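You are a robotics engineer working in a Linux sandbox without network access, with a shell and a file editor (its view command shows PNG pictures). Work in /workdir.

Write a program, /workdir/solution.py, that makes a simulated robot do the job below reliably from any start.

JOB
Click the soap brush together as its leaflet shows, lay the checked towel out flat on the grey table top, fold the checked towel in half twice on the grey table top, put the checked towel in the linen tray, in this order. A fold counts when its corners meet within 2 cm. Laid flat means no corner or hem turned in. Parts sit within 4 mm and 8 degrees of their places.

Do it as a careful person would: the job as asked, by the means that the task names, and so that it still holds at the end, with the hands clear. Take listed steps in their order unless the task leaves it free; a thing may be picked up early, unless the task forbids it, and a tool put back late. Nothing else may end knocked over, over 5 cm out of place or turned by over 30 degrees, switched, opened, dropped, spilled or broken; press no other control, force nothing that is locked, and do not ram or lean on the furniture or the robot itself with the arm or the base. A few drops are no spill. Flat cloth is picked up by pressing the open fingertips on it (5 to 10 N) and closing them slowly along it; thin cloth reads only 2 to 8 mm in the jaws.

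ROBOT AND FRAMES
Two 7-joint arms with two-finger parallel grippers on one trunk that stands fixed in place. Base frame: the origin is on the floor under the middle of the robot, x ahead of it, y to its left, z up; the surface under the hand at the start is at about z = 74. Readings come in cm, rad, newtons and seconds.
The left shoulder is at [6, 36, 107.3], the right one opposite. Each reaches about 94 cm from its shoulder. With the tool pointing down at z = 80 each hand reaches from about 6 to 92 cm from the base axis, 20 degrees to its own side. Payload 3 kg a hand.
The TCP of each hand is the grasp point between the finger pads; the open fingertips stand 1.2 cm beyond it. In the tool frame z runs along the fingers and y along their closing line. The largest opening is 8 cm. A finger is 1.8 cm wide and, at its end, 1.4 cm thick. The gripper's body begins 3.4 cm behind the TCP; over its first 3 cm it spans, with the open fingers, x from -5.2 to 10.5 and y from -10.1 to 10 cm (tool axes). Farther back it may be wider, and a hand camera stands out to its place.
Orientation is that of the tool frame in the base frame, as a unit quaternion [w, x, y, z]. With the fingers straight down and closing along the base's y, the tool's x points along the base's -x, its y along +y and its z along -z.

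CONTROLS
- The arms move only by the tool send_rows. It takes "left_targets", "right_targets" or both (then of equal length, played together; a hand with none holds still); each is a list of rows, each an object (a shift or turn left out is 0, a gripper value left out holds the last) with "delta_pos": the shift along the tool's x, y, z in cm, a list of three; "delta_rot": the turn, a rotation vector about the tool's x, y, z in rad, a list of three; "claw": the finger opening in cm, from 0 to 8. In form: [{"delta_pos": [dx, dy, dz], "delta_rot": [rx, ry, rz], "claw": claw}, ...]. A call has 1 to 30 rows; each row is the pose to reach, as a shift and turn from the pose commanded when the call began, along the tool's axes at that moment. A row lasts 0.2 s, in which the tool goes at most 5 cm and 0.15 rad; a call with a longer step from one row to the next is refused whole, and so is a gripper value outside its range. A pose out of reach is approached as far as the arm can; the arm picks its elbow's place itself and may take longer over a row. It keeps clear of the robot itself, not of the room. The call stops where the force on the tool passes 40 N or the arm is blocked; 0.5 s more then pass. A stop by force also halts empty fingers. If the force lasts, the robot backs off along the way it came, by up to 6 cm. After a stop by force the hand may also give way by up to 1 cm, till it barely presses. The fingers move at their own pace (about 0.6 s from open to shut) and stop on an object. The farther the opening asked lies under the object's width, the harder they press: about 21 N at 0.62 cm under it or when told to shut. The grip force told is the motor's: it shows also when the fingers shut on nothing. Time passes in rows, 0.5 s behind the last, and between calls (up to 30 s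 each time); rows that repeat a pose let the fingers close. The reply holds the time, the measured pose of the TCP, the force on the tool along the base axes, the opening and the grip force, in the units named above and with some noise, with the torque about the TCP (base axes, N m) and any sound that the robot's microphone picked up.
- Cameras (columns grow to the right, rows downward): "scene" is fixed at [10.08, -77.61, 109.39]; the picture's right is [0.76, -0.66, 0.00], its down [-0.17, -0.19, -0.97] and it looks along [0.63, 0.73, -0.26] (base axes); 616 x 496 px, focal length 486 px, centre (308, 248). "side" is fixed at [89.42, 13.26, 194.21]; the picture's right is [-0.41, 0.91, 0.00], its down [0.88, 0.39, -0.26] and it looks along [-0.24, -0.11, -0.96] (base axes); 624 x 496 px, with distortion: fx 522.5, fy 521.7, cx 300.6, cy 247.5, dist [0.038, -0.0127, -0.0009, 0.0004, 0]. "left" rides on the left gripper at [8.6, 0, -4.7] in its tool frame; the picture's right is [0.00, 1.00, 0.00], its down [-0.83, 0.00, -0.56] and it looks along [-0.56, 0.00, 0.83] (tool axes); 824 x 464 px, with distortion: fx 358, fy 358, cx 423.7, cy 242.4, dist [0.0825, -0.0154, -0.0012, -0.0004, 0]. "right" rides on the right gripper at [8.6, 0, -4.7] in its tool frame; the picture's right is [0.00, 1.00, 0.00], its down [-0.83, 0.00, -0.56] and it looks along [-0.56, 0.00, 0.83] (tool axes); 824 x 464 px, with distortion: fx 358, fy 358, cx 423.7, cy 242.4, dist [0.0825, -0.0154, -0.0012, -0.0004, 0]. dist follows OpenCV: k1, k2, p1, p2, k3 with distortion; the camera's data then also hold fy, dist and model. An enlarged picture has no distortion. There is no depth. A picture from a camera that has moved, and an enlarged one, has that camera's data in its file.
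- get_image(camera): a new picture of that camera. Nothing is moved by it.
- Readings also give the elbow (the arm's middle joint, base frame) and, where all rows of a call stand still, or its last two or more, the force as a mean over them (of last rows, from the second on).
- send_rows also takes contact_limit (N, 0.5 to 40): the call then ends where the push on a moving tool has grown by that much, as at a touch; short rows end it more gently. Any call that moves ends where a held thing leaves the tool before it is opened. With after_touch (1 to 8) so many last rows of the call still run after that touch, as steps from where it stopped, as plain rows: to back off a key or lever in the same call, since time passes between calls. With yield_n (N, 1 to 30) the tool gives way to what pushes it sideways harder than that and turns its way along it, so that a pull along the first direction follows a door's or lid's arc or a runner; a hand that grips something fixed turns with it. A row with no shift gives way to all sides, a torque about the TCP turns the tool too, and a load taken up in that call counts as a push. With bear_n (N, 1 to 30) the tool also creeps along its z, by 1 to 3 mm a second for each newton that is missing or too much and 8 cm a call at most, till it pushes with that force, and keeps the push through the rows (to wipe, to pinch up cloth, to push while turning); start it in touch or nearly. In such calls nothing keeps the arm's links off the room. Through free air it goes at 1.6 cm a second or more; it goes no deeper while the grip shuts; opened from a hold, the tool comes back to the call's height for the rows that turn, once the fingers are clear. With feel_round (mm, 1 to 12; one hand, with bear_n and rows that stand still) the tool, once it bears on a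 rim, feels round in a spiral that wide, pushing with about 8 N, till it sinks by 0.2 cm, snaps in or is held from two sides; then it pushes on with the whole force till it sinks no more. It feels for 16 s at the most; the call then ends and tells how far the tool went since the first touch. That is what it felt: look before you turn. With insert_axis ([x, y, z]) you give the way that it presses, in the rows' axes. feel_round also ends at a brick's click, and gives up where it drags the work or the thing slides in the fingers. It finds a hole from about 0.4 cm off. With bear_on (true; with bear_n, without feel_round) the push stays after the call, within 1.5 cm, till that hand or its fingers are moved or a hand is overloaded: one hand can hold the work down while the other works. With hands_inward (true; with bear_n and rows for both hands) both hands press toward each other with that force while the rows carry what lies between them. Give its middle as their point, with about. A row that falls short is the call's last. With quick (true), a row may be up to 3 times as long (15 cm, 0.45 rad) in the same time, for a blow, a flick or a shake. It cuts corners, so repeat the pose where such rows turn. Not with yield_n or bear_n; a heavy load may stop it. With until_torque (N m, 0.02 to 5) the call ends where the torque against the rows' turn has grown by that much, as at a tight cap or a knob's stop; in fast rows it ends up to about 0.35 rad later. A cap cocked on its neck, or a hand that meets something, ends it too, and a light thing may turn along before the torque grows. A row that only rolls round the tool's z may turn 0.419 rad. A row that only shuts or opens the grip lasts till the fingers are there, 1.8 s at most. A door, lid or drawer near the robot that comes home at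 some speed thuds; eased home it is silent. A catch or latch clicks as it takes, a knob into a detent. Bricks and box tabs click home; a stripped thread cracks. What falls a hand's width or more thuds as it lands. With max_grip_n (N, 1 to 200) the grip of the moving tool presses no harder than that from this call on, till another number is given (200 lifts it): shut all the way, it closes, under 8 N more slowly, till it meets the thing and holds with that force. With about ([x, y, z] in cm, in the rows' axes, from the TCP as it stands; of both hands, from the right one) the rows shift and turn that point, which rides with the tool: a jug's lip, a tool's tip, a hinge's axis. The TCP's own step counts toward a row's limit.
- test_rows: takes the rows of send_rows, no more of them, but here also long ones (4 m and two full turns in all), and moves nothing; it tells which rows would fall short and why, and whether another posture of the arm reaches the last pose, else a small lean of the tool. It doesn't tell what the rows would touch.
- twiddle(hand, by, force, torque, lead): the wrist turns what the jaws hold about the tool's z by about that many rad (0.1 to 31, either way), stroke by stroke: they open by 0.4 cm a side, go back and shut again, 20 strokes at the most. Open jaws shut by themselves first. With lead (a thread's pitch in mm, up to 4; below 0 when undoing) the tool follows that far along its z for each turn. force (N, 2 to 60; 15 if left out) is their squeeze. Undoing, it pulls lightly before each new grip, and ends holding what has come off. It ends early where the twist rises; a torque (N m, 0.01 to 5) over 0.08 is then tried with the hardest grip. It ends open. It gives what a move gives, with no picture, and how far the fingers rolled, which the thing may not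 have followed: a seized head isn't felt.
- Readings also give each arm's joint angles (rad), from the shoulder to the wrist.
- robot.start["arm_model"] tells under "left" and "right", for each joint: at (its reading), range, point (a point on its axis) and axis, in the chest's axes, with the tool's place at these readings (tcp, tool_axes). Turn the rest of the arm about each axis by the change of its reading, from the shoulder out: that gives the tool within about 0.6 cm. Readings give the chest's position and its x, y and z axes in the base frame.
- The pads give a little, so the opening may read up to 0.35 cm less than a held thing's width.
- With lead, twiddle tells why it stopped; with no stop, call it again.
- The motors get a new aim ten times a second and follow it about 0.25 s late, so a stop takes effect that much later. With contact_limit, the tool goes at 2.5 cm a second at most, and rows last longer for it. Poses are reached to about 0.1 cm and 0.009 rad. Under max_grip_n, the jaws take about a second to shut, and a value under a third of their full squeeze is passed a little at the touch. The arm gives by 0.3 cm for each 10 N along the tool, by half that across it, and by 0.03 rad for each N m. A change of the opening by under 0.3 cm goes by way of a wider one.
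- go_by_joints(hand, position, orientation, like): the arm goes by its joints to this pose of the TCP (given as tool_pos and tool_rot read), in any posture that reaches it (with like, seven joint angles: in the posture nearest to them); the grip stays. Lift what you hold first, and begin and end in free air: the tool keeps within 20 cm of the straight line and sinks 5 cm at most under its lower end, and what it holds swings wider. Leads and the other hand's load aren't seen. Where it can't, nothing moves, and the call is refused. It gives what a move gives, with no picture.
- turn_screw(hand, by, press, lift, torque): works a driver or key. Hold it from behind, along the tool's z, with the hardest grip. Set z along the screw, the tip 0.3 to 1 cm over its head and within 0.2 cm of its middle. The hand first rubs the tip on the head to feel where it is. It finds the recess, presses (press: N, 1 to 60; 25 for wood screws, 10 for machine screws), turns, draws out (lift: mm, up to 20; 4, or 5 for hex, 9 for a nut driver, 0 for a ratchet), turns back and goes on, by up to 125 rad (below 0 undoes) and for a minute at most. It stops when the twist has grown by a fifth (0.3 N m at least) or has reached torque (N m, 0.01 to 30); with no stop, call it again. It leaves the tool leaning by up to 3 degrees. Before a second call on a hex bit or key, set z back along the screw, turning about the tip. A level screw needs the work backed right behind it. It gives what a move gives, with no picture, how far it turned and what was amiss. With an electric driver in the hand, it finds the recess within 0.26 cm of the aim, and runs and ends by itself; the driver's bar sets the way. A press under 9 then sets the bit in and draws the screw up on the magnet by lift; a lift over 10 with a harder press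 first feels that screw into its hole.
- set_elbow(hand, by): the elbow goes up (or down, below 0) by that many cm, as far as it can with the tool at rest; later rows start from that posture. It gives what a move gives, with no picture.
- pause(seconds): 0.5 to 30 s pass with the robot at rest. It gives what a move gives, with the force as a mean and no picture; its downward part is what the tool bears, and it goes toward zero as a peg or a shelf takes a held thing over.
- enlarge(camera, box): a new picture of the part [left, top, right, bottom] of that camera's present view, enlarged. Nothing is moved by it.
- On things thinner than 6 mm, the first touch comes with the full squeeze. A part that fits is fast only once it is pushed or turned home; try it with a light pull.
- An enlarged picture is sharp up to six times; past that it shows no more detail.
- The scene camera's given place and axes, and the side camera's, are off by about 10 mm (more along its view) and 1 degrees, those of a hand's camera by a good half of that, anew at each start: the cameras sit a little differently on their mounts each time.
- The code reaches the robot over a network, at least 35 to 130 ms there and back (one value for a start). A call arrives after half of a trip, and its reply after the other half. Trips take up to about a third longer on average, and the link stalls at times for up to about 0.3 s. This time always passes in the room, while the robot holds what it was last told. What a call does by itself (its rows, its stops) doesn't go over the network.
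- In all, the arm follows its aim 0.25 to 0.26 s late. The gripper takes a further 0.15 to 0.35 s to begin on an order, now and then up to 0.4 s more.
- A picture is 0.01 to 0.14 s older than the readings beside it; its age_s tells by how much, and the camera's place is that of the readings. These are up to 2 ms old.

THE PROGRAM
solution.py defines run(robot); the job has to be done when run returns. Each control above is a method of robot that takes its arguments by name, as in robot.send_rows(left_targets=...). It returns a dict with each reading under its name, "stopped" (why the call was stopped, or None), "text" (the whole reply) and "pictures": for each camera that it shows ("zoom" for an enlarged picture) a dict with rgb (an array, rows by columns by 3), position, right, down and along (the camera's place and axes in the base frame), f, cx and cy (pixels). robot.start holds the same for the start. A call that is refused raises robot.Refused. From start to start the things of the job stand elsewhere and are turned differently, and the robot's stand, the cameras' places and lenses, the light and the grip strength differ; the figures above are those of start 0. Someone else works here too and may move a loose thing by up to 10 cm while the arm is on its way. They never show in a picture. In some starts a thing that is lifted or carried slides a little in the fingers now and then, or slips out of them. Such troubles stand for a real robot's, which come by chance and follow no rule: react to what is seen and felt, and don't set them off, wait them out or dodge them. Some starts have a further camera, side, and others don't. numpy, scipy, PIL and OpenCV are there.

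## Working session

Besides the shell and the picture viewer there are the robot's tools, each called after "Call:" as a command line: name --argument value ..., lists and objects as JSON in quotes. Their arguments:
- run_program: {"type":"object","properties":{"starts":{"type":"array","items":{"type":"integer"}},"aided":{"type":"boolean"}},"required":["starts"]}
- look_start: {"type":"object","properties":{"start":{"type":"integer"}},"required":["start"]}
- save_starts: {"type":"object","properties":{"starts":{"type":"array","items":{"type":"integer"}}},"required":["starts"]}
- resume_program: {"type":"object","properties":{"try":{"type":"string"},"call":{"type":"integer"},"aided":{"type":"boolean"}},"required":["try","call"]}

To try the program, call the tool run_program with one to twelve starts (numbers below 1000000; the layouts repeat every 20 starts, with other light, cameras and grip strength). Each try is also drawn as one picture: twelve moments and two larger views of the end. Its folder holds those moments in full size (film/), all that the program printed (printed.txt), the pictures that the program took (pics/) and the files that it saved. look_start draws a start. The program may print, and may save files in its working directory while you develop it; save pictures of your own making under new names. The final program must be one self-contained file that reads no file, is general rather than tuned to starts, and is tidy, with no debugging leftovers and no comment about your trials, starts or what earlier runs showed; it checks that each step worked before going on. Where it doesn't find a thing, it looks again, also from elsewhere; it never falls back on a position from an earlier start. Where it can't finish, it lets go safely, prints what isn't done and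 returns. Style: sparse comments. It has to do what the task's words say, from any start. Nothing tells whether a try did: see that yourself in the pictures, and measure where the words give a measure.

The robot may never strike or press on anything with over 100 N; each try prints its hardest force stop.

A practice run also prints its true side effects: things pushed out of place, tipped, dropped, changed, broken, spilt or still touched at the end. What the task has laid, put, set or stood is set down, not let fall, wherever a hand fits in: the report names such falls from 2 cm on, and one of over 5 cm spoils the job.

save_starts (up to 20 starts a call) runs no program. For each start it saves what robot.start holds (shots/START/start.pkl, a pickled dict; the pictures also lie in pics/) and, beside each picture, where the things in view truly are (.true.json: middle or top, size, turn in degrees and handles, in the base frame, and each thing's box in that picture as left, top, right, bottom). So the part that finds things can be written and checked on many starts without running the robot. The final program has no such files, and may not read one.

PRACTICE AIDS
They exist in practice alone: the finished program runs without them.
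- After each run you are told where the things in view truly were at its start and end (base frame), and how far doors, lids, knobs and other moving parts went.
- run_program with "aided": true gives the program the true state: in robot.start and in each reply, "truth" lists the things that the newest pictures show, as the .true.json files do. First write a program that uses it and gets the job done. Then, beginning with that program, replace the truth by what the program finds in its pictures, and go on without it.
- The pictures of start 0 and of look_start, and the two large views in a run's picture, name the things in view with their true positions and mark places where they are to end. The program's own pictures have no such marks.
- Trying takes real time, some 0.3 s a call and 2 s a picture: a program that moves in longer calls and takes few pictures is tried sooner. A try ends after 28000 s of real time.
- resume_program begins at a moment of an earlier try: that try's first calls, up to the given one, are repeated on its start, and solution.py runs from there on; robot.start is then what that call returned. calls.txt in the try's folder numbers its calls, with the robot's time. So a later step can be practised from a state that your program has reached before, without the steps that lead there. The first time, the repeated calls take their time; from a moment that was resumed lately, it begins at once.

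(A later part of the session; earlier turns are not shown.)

Call:
run_program --starts '[300,301,302,303,304,305,306,307,308,309,310,311]'

```text
start 300: the program ran to its end; ended at 635 s after 328 calls; force stops 0; side effects: none; picture: runs/175_start300/film.png
truly, at the start (base frame, cm): brush dish middle [67.5, 29.7, 75.0], turned 58.0 degrees; bristle head middle [55.7, 48.5, 76.1], turned 150.0 degrees; brush seal middle [65.6, 45.7, 74.9], turned -81.0 degrees; soap chamber middle [46.5, 46.3, 76.2], turned 35.0 degrees; push top middle [47.4, 16.8, 74.9], turned 119.0 degrees; checked towel middle [63.9, 4.0, 75.8], its own corners [[53.0, 9.6, 74.1], [64.0, 10.4, 74.2], [66.4, 9.8, 74.1], [68.1, -10.2, 74.1]], 23% lying open; grey table top top [72.7, 5.2, 74.0], turned -90.0 degrees; linen tray top [72.1, -29.3, 74.6], turned -92.0 degrees; ring rest middle [65.6, 45.7, 74.3], turned -81.0 degrees; linen tray middle [72.1, -29.3, 75.4], turned -92.0 degrees; soap brush leaflet middle [89.8, 25.8, 87.3], turned -86.0 degrees
truly, at the end (base frame, cm): brush dish middle [56.2, 48.1, 75.0], turned 58.0 degrees; bristle head middle [56.1, 48.2, 76.9], turned 155.0 degrees; brush seal middle [56.1, 48.3, 77.9], turned -77.0 degrees; soap chamber middle [56.1, 48.2, 80.4], turned 39.0 degrees; push top middle [56.1, 48.2, 82.9], turned 122.0 degrees; checked towel middle [72.1, -29.4, 75.0], its own corners [[61.5, -20.4, 75.2], [61.0, -20.7, 75.2], [60.8, -21.0, 74.9], [61.8, -20.3, 74.7]], 26% lying open; grey table top top [72.7, 5.2, 74.0], turned -90.0 degrees; linen tray top [72.1, -29.3, 74.6], turned -92.0 degrees; ring rest middle [65.6, 45.8, 74.3], turned -80.0 degrees; linen tray middle [72.1, -29.3, 75.4], turned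 -92.0 degrees
Taking the towel up anew: no two corners could be taken.
Done: the brush is together and the towel lies folded in the tray.

start 301: the program ran to its end; ended at 579 s after 303 calls; force stops 0; side effects: none; picture: runs/175_start301/film.png
truly, at the start (base frame, cm): brush dish middle [69.2, 8.1, 75.0], turned 172.0 degrees; bristle head middle [53.7, 17.1, 76.1], turned 58.0 degrees; brush seal middle [66.5, 25.2, 74.9], turned -61.0 degrees; soap chamber middle [55.9, 32.3, 76.2], turned 100.0 degrees; push top middle [77.5, 17.3, 74.9], turned -159.0 degrees; checked towel middle [64.1, -15.6, 75.9], its own corners [[57.5, -6.3, 74.1], [67.0, -11.5, 74.1], [70.7, -12.6, 74.1], [56.0, -28.1, 74.1]], 22% lying open; grey table top top [77.7, -9.8, 74.0], turned -90.0 degrees; linen tray top [71.9, -42.3, 74.6], turned -99.0 degrees; ring rest middle [66.5, 25.2, 74.3], turned -61.0 degrees; linen tray middle [71.9, -42.3, 75.4], turned -99.0 degrees
truly, at the end (base frame, cm): brush dish middle [65.4, 33.3, 75.0], turned 172.0 degrees; bristle head middle [65.3, 33.3, 76.9], turned 58.0 degrees; brush seal middle [65.4, 33.4, 77.9], turned -64.0 degrees; soap chamber middle [65.3, 33.3, 80.4], turned 101.0 degrees; push top middle [65.3, 33.3, 82.9], turned -169.0 degrees; checked towel middle [71.8, -42.1, 74.9], its own corners [[62.4, -31.7, 75.2], [62.1, -31.7, 74.7], [63.7, -31.3, 75.1], [63.6, -31.1, 74.7]], 26% lying open; grey table top top [77.7, -9.8, 74.0], turned -90.0 degrees; linen tray top [71.9, -42.3, 74.6], turned -99.0 degrees; ring rest middle [66.6, 25.2, 74.3], turned -60.0 degrees; linen tray middle [71.9, -42.3, 75.4], turned -99.0 degrees
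Done: the brush is together and the towel lies folded in the tray.

start 302: the program ran to its end; ended at 491 s after 265 calls; force stops 0; side effects: none; picture: runs/175_start302/film.png
truly, at the start (base frame, cm): brush dish middle [65.2, 19.0, 75.0], turned -92.0 degrees; bristle head middle [49.6, 15.4, 76.1], turned -178.0 degrees; brush seal middle [81.3, 17.8, 74.9], turned -103.0 degrees; soap chamber middle [58.8, 31.2, 76.2], turned 134.0 degrees; push top middle [61.4, 8.7, 74.9], turned -126.0 degrees; checked towel middle [67.7, -12.1, 75.8], its own corners [[58.0, -3.6, 74.1], [68.7, -5.6, 74.1], [69.9, -6.7, 74.2], [68.6, -23.1, 74.1]], 24% lying open; grey table top top [77.8, -9.8, 74.0], turned -90.0 degrees; linen tray top [72.2, -39.8, 74.6], turned -83.0 degrees; linen tray middle [72.2, -39.8, 75.4], turned -83.0 degrees; ring rest middle [81.3, 17.8, 74.3], turned -103.0 degrees
truly, at the end (base frame, cm): brush dish middle [65.4, 33.3, 75.0], turned -90.0 degrees; bristle head middle [65.4, 33.2, 76.9], turned -178.0 degrees; brush seal middle [65.4, 33.2, 77.9], turned -104.0 degrees; soap chamber middle [65.4, 33.2, 80.4], turned 146.0 degrees; push top middle [65.4, 33.2, 82.9], turned 180.0 degrees; checked towel middle [71.7, -39.5, 75.0], its own corners [[59.4, -33.4, 75.0], [60.3, -32.3, 74.7], [59.7, -32.3, 75.1], [59.5, -32.4, 75.0]], 26% lying open; grey table top top [77.8, -9.8, 74.0], turned -90.0 degrees; linen tray top [72.2, -39.8, 74.6], turned -83.0 degrees; linen tray middle [72.2, -39.8, 75.4], turned -83.0 degrees; ring rest middle [83.0, 18.1, 74.3], turned -103.0 degrees
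Done: the brush is together and the towel lies folded in the tray.

start 303: the program ran to its end; ended at 596 s after 314 calls; force stops 2, the hardest at 40 N; side effects: none; picture: runs/175_start303/film.png
truly, at the start (base frame, cm): brush dish middle [68.2, 29.2, 75.0], turned 172.0 degrees; bristle head middle [59.7, 41.7, 76.1], turned -32.0 degrees; brush seal middle [71.5, 46.1, 74.9], turned -111.0 degrees; soap chamber middle [47.5, 40.1, 76.2], turned -72.0 degrees; push top middle [52.9, 49.6, 74.9], turned -116.0 degrees; checked towel middle [66.0, 1.4, 76.1], its own corners [[64.8, 13.4, 74.1], [71.3, 5.0, 74.1], [73.6, 4.1, 74.1], [61.0, -8.5, 74.1]], 20% lying open; grey table top top [72.7, 5.2, 74.0], turned -90.0 degrees; linen tray top [66.1, -27.4, 74.6], turned -89.0 degrees; linen tray middle [66.1, -27.4, 75.4], turned -89.0 degrees
truly, at the end (base frame, cm): brush dish middle [60.4, 48.1, 75.0], turned 177.0 degrees; bristle head middle [60.6, 48.2, 76.9], turned -34.0 degrees; brush seal middle [60.6, 48.2, 77.9], turned -113.0 degrees; soap chamber middle [60.6, 48.2, 80.4], turned -80.0 degrees; push top middle [60.6, 48.2, 82.9], turned -115.0 degrees; checked towel middle [66.0, -28.0, 74.9], its own corners [[54.6, -19.9, 75.1], [54.4, -20.1, 75.0], [54.4, -20.6, 74.9], [54.9, -19.9, 74.7]], 26% lying open; grey table top top [72.7, 5.2, 74.0], turned -90.0 degrees; linen tray top [66.5, -27.9, 74.6], turned -88.0 degrees; linen tray middle [66.5, -27.9, 75.4], turned -88.0 degrees; ring rest middle [71.5, 46.1, 74.3], turned -111.0 degrees
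Taking the towel up anew: stopped in row 12 (right hand): the force on the tool passed its limit at 40 N (the readings are from after the stop); the commanded pose is now the measured one.
Taking the towel up anew: stopped in row 12 (right hand): the force on the tool passed its limit at 40 N (the readings are from after the stop); the commanded pose is now the measured one.
Done: the brush is together and the towel lies folded in the tray.

start 304: the program ran to its end; ended at 426 s after 231 calls; force stops 0; side effects: none; picture: runs/175_start304/film.png
truly, at the start (base frame, cm): brush dish middle [63.4, 21.5, 75.0], turned 88.0 degrees; bristle head middle [53.5, 21.7, 76.1], turned -37.0 degrees; brush seal middle [78.5, 33.4, 74.9], turned -71.0 degrees; soap chamber middle [78.4, 17.1, 76.2], turned 43.0 degrees; push top middle [54.0, 32.2, 74.9], turned -134.0 degrees; checked towel middle [63.7, -10.8, 75.8], its own corners [[57.9, 0.2, 74.1], [67.0, -5.0, 74.1], [70.3, -6.8, 74.5], [52.8, -26.2, 74.3]], 25% lying open; grey table top top [77.7, -4.8, 74.0], turned -90.0 degrees; linen tray top [78.8, -36.9, 74.6], turned -101.0 degrees; ring rest middle [78.5, 33.4, 74.3], turned -71.0 degrees; linen tray middle [78.8, -36.9, 75.4], turned -101.0 degrees
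truly, at the end (base frame, cm): brush dish middle [65.5, 38.4, 75.0], turned 89.0 degrees; bristle head middle [65.6, 38.4, 76.9], turned -37.0 degrees; brush seal middle [65.6, 38.4, 77.9], turned -88.0 degrees; soap chamber middle [65.6, 38.4, 80.4], turned 43.0 degrees; push top middle [65.6, 38.4, 82.9], turned -134.0 degrees; checked towel middle [78.5, -37.1, 74.9], its own corners [[69.5, -27.0, 74.9], [69.5, -26.9, 74.7], [68.5, -27.2, 75.0], [68.4, -27.1, 74.8]], 26% lying open; grey table top top [77.7, -4.8, 74.0], turned -90.0 degrees; linen tray top [78.8, -36.9, 74.6], turned -101.0 degrees; linen tray middle [78.8, -36.9, 75.4], turned -101.0 degrees; ring rest middle [78.5, 33.5, 74.3], turned -71.0 degrees
Done: the brush is together and the towel lies folded in the tray.

start 305: the program ran to its end; ended at 1094 s after 517 calls; force stops 0; side effects: none; picture: runs/175_start305/film.png
truly, at the start (base frame, cm): brush dish middle [61.5, 17.6, 75.0], turned 159.0 degrees; bristle head middle [50.2, 21.5, 76.1], turned 52.0 degrees; brush seal middle [67.0, 28.6, 74.9], turned -81.0 degrees; soap chamber middle [55.0, 32.7, 76.2], turned 15.0 degrees; push top middle [47.0, 30.4, 74.9], turned 92.0 degrees; checked towel middle [62.7, -11.6, 75.9], its own corners [[57.5, -0.4, 74.1], [66.8, -5.6, 74.1], [69.7, -9.0, 75.5], [54.4, -26.5, 74.1]], 26% lying open; grey table top top [67.7, -9.8, 74.0], turned -90.0 degrees; linen tray top [59.5, -42.8, 74.6], turned -85.0 degrees; linen tray middle [59.5, -42.8, 75.4], turned -85.0 degrees; ring rest middle [67.0, 28.6, 74.3], turned -81.0 degrees; soap brush leaflet middle [85.6, 11.1, 87.3], turned -86.0 degrees
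truly, at the end (base frame, cm): brush dish middle [55.7, 33.2, 75.0], turned 158.0 degrees; bristle head middle [55.9, 33.1, 76.9], turned 52.0 degrees; brush seal middle [55.8, 33.2, 77.9], turned -106.0 degrees; soap chamber middle [55.9, 33.1, 80.4], turned 12.0 degrees; push top middle [55.9, 33.1, 82.9], turned 92.0 degrees; checked towel middle [59.2, -43.4, 75.0], its own corners [[46.9, -37.0, 75.2], [46.5, -37.2, 74.7], [46.4, -38.0, 74.8], [47.0, -37.0, 74.7]], 26% lying open; grey table top top [67.7, -9.8, 74.0], turned -90.0 degrees; linen tray top [59.5, -42.8, 74.6], turned -85.0 degrees; linen tray middle [59.5, -42.8, 75.4], turned -85.0 degrees; ring rest middle [67.1, 28.6, 74.3], turned -81.0 degrees
truly, parts that move: door lever turns from 0 (shut) to 40 (open) degrees: -0 at the start, -0 to -0 on the way, -0 at the end
Taking the towel up anew: stopped in row 5 (left hand): the arm was blocked (arm near the robot's body); the commanded pose is now the measured one.
Taking the towel up anew: no two corners could be taken.
Done: the brush is together and the towel lies folded in the tray.

start 306: the program ran to its end; ended at 418 s after 228 calls; force stops 0; side effects: none; picture: runs/175_start306/film.png
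truly, at the start (base frame, cm): brush dish middle [84.9, 29.7, 75.0], turned -11.0 degrees; bristle head middle [71.8, 30.4, 76.1], turned 73.0 degrees; brush seal middle [79.2, 40.6, 74.9], turned -115.0 degrees; soap chamber middle [58.2, 37.7, 76.2], turned -156.0 degrees; push top middle [58.7, 20.5, 74.9], turned 173.0 degrees; checked towel middle [70.1, -0.9, 75.8], its own corners [[67.8, 10.9, 74.1], [75.4, 3.2, 74.2], [78.1, 2.9, 74.1], [57.5, -7.1, 74.1]], 23% lying open; grey table top top [82.7, 0.2, 74.0], turned -90.0 degrees; linen tray top [83.0, -31.9, 74.6], turned -93.0 degrees; linen tray middle [83.0, -31.9, 75.4], turned -93.0 degrees; ring rest middle [79.2, 40.6, 74.3], turned -115.0 degrees
truly, at the end (base frame, cm): brush dish middle [70.1, 43.4, 75.0], turned -20.0 degrees; bristle head middle [70.3, 43.4, 76.9], turned 67.0 degrees; brush seal middle [70.4, 43.4, 77.9], turned -126.0 degrees; soap chamber middle [70.3, 43.4, 80.4], turned -159.0 degrees; push top middle [70.3, 43.4, 82.9], turned 169.0 degrees; checked towel middle [82.5, -32.6, 74.9], its own corners [[71.1, -24.6, 75.3], [71.0, -24.7, 74.9], [71.6, -24.0, 74.9], [71.7, -24.0, 74.7]], 26% lying open; grey table top top [82.7, 0.2, 74.0], turned -90.0 degrees; linen tray top [83.0, -31.9, 74.6], turned -93.0 degrees; linen tray middle [83.0, -31.9, 75.4], turned -93.0 degrees; ring rest middle [79.3, 40.7, 74.3], turned -116.0 degrees
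Done: the brush is together and the towel lies folded in the tray.

start 307: the program ran to its end; ended at 514 s after 266 calls; force stops 0; side effects: none; picture: runs/175_start307/film.png
truly, at the start (base frame, cm): brush dish middle [74.1, 18.9, 75.0], turned -115.0 degrees; bristle head middle [67.2, 31.6, 76.1], turned 54.0 degrees; brush seal middle [69.2, 41.2, 74.9], turned -70.0 degrees; soap chamber middle [56.0, 25.5, 76.2], turned 154.0 degrees; push top middle [46.1, 40.2, 74.9], turned -130.0 degrees; checked towel middle [67.2, -0.8, 75.9], its own corners [[64.6, 11.1, 74.1], [71.6, 3.0, 74.2], [73.4, 2.3, 74.1], [58.5, -7.0, 74.1]], 21% lying open; grey table top top [72.7, 0.2, 74.0], turned -90.0 degrees; linen tray top [62.2, -29.9, 74.6], turned -85.0 degrees; ring rest middle [69.2, 41.2, 74.3], turned -70.0 degrees; linen tray middle [62.2, -29.9, 75.4], turned -85.0 degrees; soap brush leaflet middle [93.4, 20.2, 87.3], turned -90.0 degrees
truly, at the end (base frame, cm): brush dish middle [58.9, 43.3, 75.0], turned -120.0 degrees; bristle head middle [58.8, 43.1, 76.9], turned 53.0 degrees; brush seal middle [58.8, 43.1, 77.9], turned -75.0 degrees; soap chamber middle [58.8, 43.1, 80.4], turned 152.0 degrees; push top middle [58.8, 43.1, 82.9], turned -132.0 degrees; checked towel middle [61.7, -30.9, 74.9], its own corners [[49.3, -24.5, 75.1], [49.1, -24.7, 74.9], [49.0, -25.4, 74.9], [49.3, -24.6, 74.7]], 26% lying open; grey table top top [72.7, 0.2, 74.0], turned -90.0 degrees; linen tray top [62.2, -29.9, 74.6], turned -85.0 degrees; ring rest middle [69.1, 41.3, 74.3], turned -70.0 degrees; linen tray middle [62.2, -29.9, 75.4], turned -85.0 degrees
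Done: the brush is together and the towel lies folded in the tray.

start 308: the program ran to its end; ended at 458 s after 244 calls; force stops 0; side effects: none; picture: runs/175_start308/film.png
truly, at the start (base frame, cm): brush dish middle [65.0, 16.3, 75.0], turned -173.0 degrees; bristle head middle [55.5, 31.2, 76.1], turned 173.0 degrees; brush seal middle [83.1, 36.9, 74.9], turned -96.0 degrees; soap chamber middle [71.4, 28.0, 76.2], turned -146.0 degrees; push top middle [53.7, 21.4, 74.9], turned -106.0 degrees; checked towel middle [58.3, -7.6, 75.9], its own corners [[54.9, 4.6, 74.1], [62.6, -3.0, 74.1], [63.2, -3.9, 76.8], [49.6, -16.5, 74.1]], 24% lying open; grey table top top [72.7, -4.8, 74.0], turned -90.0 degrees; linen tray top [64.3, -34.9, 74.6], turned -82.0 degrees; ring rest middle [83.1, 36.9, 74.3], turned -96.0 degrees; linen tray middle [64.3, -34.9, 75.4], turned -82.0 degrees; soap brush leaflet middle [89.8, 10.0, 87.3], turned -85.0 degrees
truly, at the end (base frame, cm): brush dish middle [60.4, 38.3, 75.0], turned -172.0 degrees; bristle head middle [60.5, 38.3, 76.9], turned 171.0 degrees; brush seal middle [60.5, 38.2, 77.9], turned -16.0 degrees; soap chamber middle [60.5, 38.3, 80.4], turned -169.0 degrees; push top middle [60.5, 38.3, 82.9], turned -106.0 degrees; checked towel middle [64.4, -35.0, 74.9], its own corners [[52.7, -28.4, 74.9], [52.4, -28.4, 74.7], [52.2, -28.0, 75.4], [52.4, -27.9, 75.0]], 26% lying open; grey table top top [72.7, -4.8, 74.0], turned -90.0 degrees; linen tray top [64.3, -34.9, 74.6], turned -82.0 degrees; linen tray middle [64.3, -34.9, 75.4], turned -82.0 degrees
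Done: the brush is together and the towel lies folded in the tray.

start 309: the program ran to its end; ended at 768 s after 375 calls; force stops 0; side effects: none; picture: runs/175_start309/film.png
truly, at the start (base frame, cm): brush dish middle [69.4, 16.4, 75.0], turned -177.0 degrees; bristle head middle [49.8, 16.4, 76.1], turned -153.0 degrees; brush seal middle [69.3, 36.2, 74.9], turned -78.0 degrees; soap chamber middle [52.7, 44.7, 76.2], turned 112.0 degrees; push top middle [70.3, 44.0, 74.9], turned 4.0 degrees; checked towel middle [61.4, -4.0, 75.8], its own corners [[50.8, 1.9, 74.1], [61.3, 1.6, 74.1], [64.9, 2.2, 74.1], [58.9, -11.8, 76.1]], 23% lying open; grey table top top [72.7, 0.2, 74.0], turned -90.0 degrees; linen tray top [71.9, -31.1, 74.6], turned -83.0 degrees; ring rest middle [69.3, 36.2, 74.3], turned -78.0 degrees; linen tray middle [71.9, -31.1, 75.4], turned -83.0 degrees; soap brush leaflet middle [88.7, 21.3, 87.3], turned -94.0 degrees
truly, at the end (base frame, cm): brush dish middle [60.4, 42.9, 75.0], turned 175.0 degrees; bristle head middle [60.6, 43.0, 76.9], turned -154.0 degrees; brush seal middle [60.5, 43.0, 77.9], turned -83.0 degrees; soap chamber middle [60.6, 43.0, 80.4], turned 110.0 degrees; push top middle [60.6, 43.0, 82.9], turned 4.0 degrees; checked towel middle [71.6, -31.1, 75.0], its own corners [[59.4, -24.3, 74.9], [60.3, -23.5, 74.7], [59.5, -24.0, 75.1], [59.7, -24.1, 75.0]], 26% lying open; grey table top top [72.7, 0.2, 74.0], turned -90.0 degrees; linen tray top [71.9, -31.1, 74.6], turned -83.0 degrees; ring rest middle [69.3, 36.0, 74.3], turned -78.0 degrees; linen tray middle [71.9, -31.1, 75.4], turned -83.0 degrees
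Done: the brush is together and the towel lies folded in the tray.

start 310: the program ran to its end; ended at 2022 s after 914 calls; force stops 0; side effects: none; picture: runs/175_start310/film.png
truly, at the start (base frame, cm): brush dish middle [52.5, 22.1, 75.0], turned -77.0 degrees; bristle head middle [60.2, 7.0, 76.1], turned -24.0 degrees; brush seal middle [62.1, 33.2, 74.9], turned -78.0 degrees; soap chamber middle [38.2, 12.2, 76.2], turned 28.0 degrees; push top middle [34.7, 24.3, 74.9], turned 58.0 degrees; checked towel middle [55.9, -7.8, 76.0], its own corners [[52.2, 2.9, 74.1], [59.6, -4.5, 74.2], [62.4, -5.7, 74.1], [44.7, -15.4, 74.5]], 21% lying open; grey table top top [62.7, -9.8, 74.0], turned -90.0 degrees; linen tray top [53.2, -42.1, 74.6], turned -87.0 degrees; ring rest middle [62.1, 33.2, 74.3], turned -78.0 degrees; linen tray middle [53.2, -42.1, 75.4], turned -87.0 degrees; soap brush leaflet middle [79.9, 11.9, 87.3], turned -88.0 degrees
truly, at the end (base frame, cm): brush dish middle [50.6, 33.2, 75.0], turned -79.0 degrees; bristle head middle [50.8, 33.2, 76.9], turned -69.0 degrees; brush seal middle [50.7, 33.2, 77.9], turned -78.0 degrees; soap chamber middle [50.8, 33.2, 80.4], turned 31.0 degrees; push top middle [50.8, 33.2, 82.9], turned 58.0 degrees; checked towel middle [50.1, -5.3, 74.2], its own corners [[65.6, 18.6, 74.5], [35.6, 17.8, 74.1], [34.4, -29.3, 74.1], [66.1, -25.4, 74.1]], 92% lying open; grey table top top [62.7, -9.8, 74.0], turned -90.0 degrees; linen tray top [53.2, -42.1, 74.6], turned -87.0 degrees; soap brush leaflet middle [79.9, 11.9, 87.3], turned -88.0 degrees; ring rest middle [62.1, 33.1, 74.3], turned -78.0 degrees; linen tray middle [53.2, -42.1, 75.4], turned -87.0 degrees
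truly, parts that move: door lever turns from 0 (shut) to 40 (open) degrees: -0 at the start, -0 to -0 on the way, -0 at the end
Taking the towel up anew: no two corners could be taken.
Taking the towel up anew: stopped in row 2 (right hand): the force on the tool changed by as much as was asked; the commanded pose now lies on the row's line, as far along as the tool got.
Not done: the towel does not lie folded in the tray (the towel does not come to lie as it should).

start 311: the program ran to its end; ended at 1195 s after 559 calls; force stops 0; side effects: none; picture: runs/175_start311/film.png
truly, at the start (base frame, cm): brush dish middle [62.4, 49.7, 75.0], turned 35.0 degrees; bristle head middle [50.2, 36.5, 76.1], turned -31.0 degrees; brush seal middle [81.9, 43.9, 74.9], turned -75.0 degrees; soap chamber middle [62.7, 24.0, 76.2], turned -55.0 degrees; push top middle [58.0, 32.4, 74.9], turned 65.0 degrees; checked towel middle [64.7, 3.2, 75.9], its own corners [[60.0, 15.0, 74.1], [68.7, 9.0, 74.1], [71.5, 7.4, 74.1], [55.9, -5.2, 74.1]], 22% lying open; grey table top top [77.7, 5.2, 74.0], turned -90.0 degrees; linen tray top [72.5, -24.0, 74.6], turned -93.0 degrees; linen tray middle [72.5, -24.0, 75.4], turned -93.0 degrees
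truly, at the end (base frame, cm): brush dish middle [65.3, 48.7, 75.0], turned 37.0 degrees; bristle head middle [65.3, 48.5, 76.9], turned -33.0 degrees; brush seal middle [65.3, 48.5, 77.9], turned -83.0 degrees; soap chamber middle [65.3, 48.5, 80.4], turned -51.0 degrees; push top middle [65.3, 48.5, 82.9], turned 64.0 degrees; checked towel middle [71.7, -24.2, 75.0], its own corners [[60.4, -16.0, 74.8], [61.2, -15.5, 74.7], [60.7, -15.4, 75.6], [60.7, -15.5, 74.8]], 26% lying open; grey table top top [77.7, 5.2, 74.0], turned -90.0 degrees; linen tray top [72.5, -24.0, 74.6], turned -93.0 degrees; linen tray middle [72.5, -24.0, 75.4], turned -93.0 degrees; ring rest middle [81.9, 43.7, 74.3], turned -75.0 degrees
Taking the towel up anew: stopped in row 2 (right hand): the held thing left the tool; the commanded pose is now the measured one.
Done: the brush is together and the towel lies folded in the tray.
```

```bash
cd /workdir && cmp solution.py final_v1.py && echo same; ls runs/175_start310; cat runs/175_start310/printed.txt | tail -30; ls runs/175_start310/pics | wc -l
```

```text
same
calls.txt
film
film.png
pics
printed.txt
solution.py
Taking the towel up anew: no two corners could be taken.
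Taking the towel up anew: stopped in row 2 (right hand): the force on the tool changed by as much as was asked; the commanded pose now lies on the row's line, as far along as the tool got.
Not done: the towel does not lie folded in the tray (the towel does not come to lie as it should).
276
```

View /workdir/runs/175_start310/film.png

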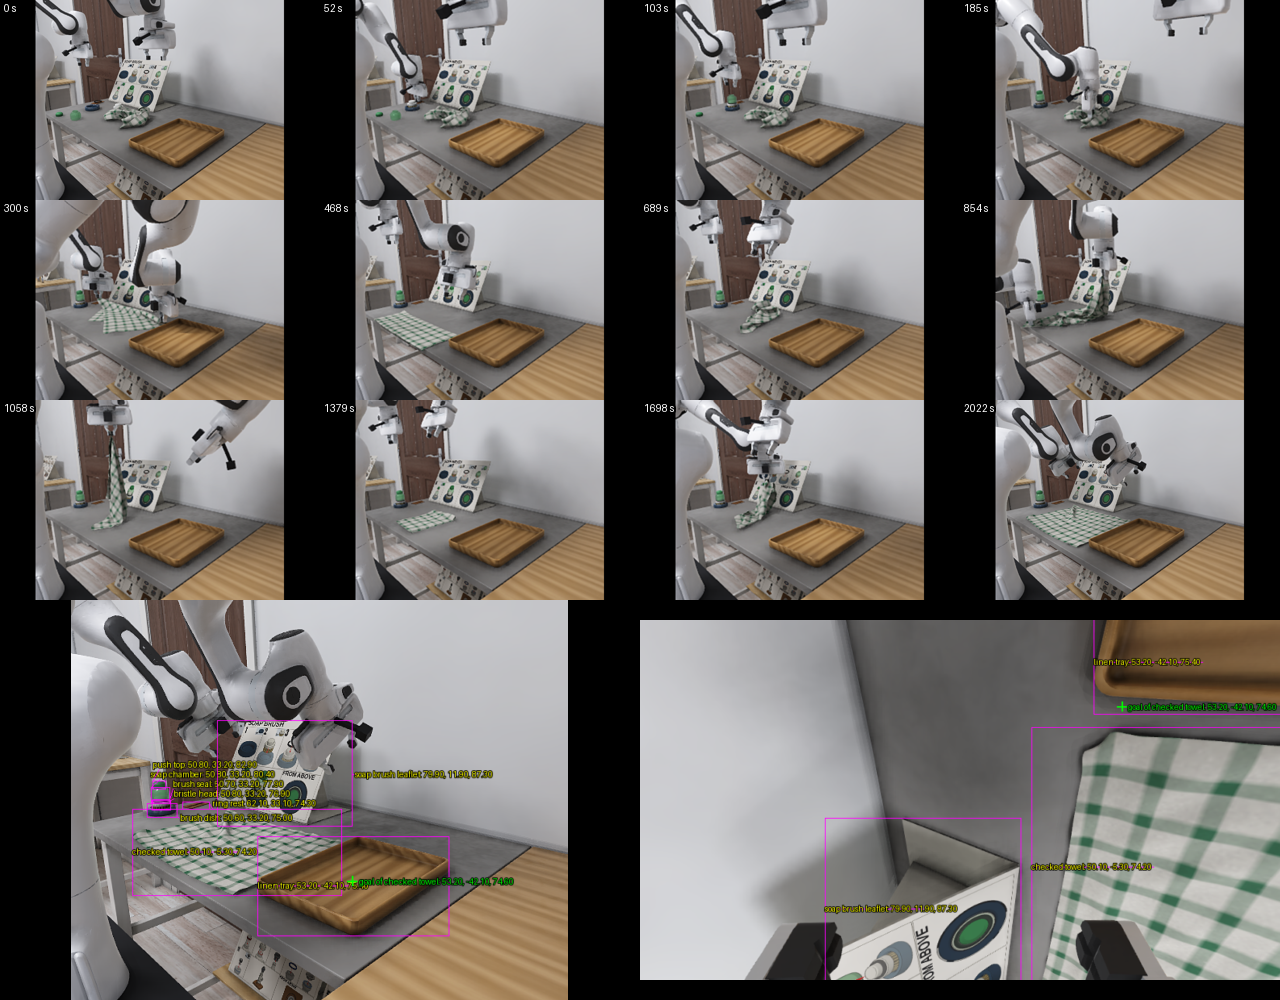

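View /workdir/runs/175_start301/film.png

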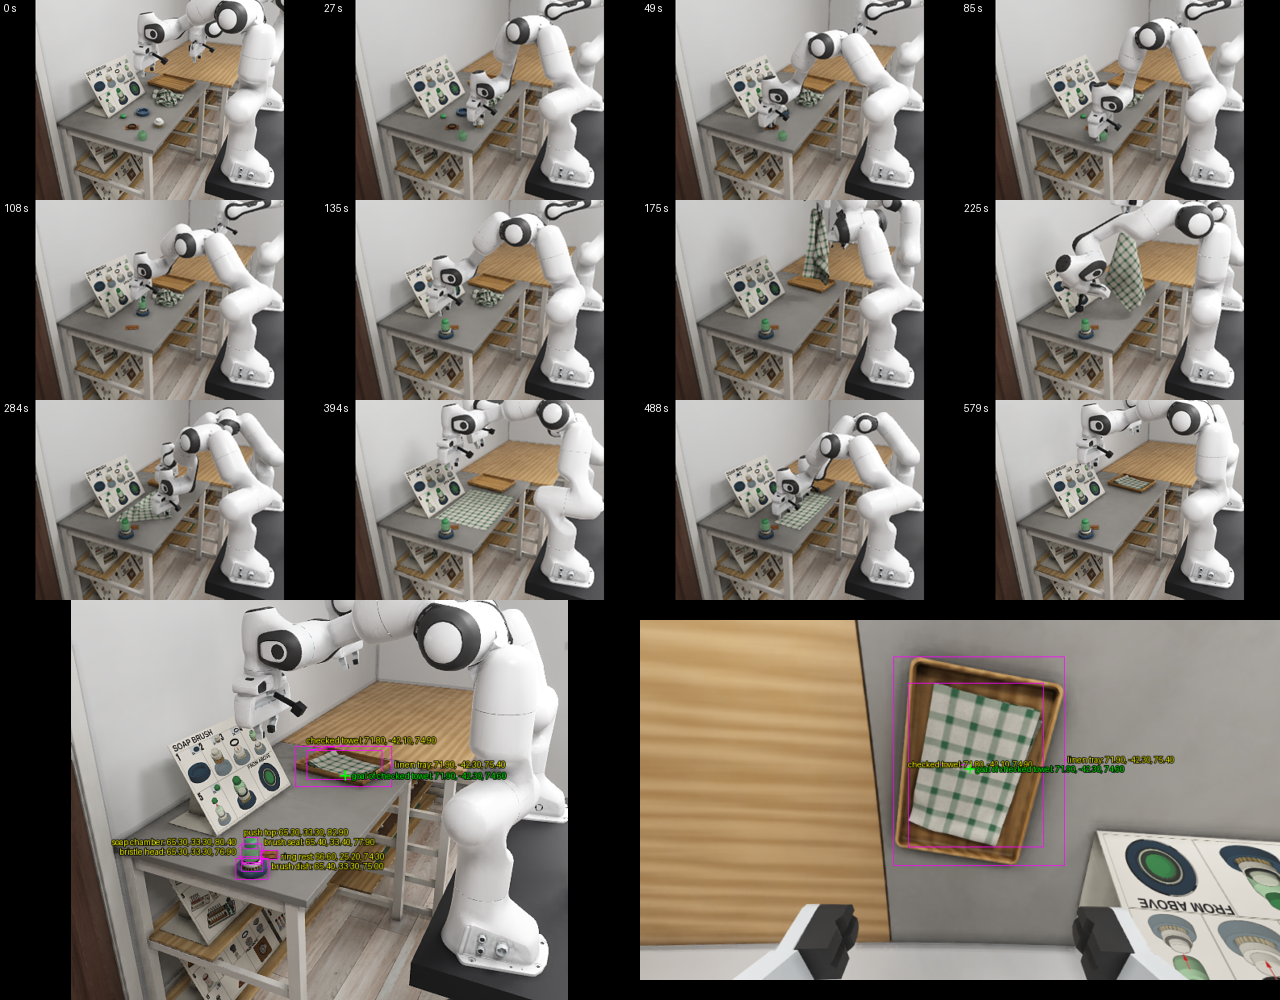

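```bash
cd /workdir && python3 - <<'E'
from PIL import Image, ImageDraw
S=[300,302,303,304,305,306,307,308,309,311]
for k,grp in enumerate([S[:4],S[4:7],S[7:]]):
    W=Image.new('RGB',(1920,1500))
    for i,s in enumerate(grp):
        im=Image.open(f'runs/175_start{s}/film.png').convert('RGB').resize((960,750))
        ImageDraw.Draw(im).text((4,460),str(s),fill=(255,255,0))
        W.paste(im,((i%2)*960,(i//2)*750))
    W.save(f'/tmp/final_{k}.png')
E
grep -nE "open\(|np\.load|pickle|truth|imwrite|\.save\(" solution.py; grep -n "#" solution.py | head -30; grep -n "print(" solution.py; sed -n '/^def run/,$p' solution.py
```

```text
675:# Flat, folded once and folded twice: the range of lengths and of widths, the least area and the bluntest corner.
681:# The lower fingertip's way under jutting cloth: its place from the table's edge, its height, and the way the hand
682:# tilts. It tilts sideways first, since the wrist would else come to its stop.
686:PATIENCE = 1800  # seconds
1591:        # The towel follows like a cart with its axle this far behind its middle.
1622:            # Folded face down, the layers shift against each other in the second fold.
1631:                print(f"Taking the towel up anew: {reason}.")
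1649:        print("Done: the brush is together and the towel lies folded in the tray.")
1651:        print(f"Not done: {undone} ({reason}).")
def run(robot):
    arms = Arms(robot)
    eyes = Eyes(robot, arms)
    towel, undone = None, "the brush is not clicked together and the towel is not folded and put away"
    try:
        site, views = survey(arms, eyes)
        towel = Towel(arms, eyes, site)
        Brush(arms, eyes, site).assemble(views, towel.spot(0, LONG / 2))
        undone = "the towel does not lie folded in the tray"
        towel.sight_tray()
        towel.choose_room()
        towel.stow()
        print("Done: the brush is together and the towel lies folded in the tray.")
    except (Failed, Lost, robot.Refused, ValueError, IndexError) as reason:
        print(f"Not done: {undone} ({reason}).")
        with contextlib.suppress(robot.Refused):
            if towel:
                towel.let_go()
                arms.move(towel.rise(HANDS, 15))
```

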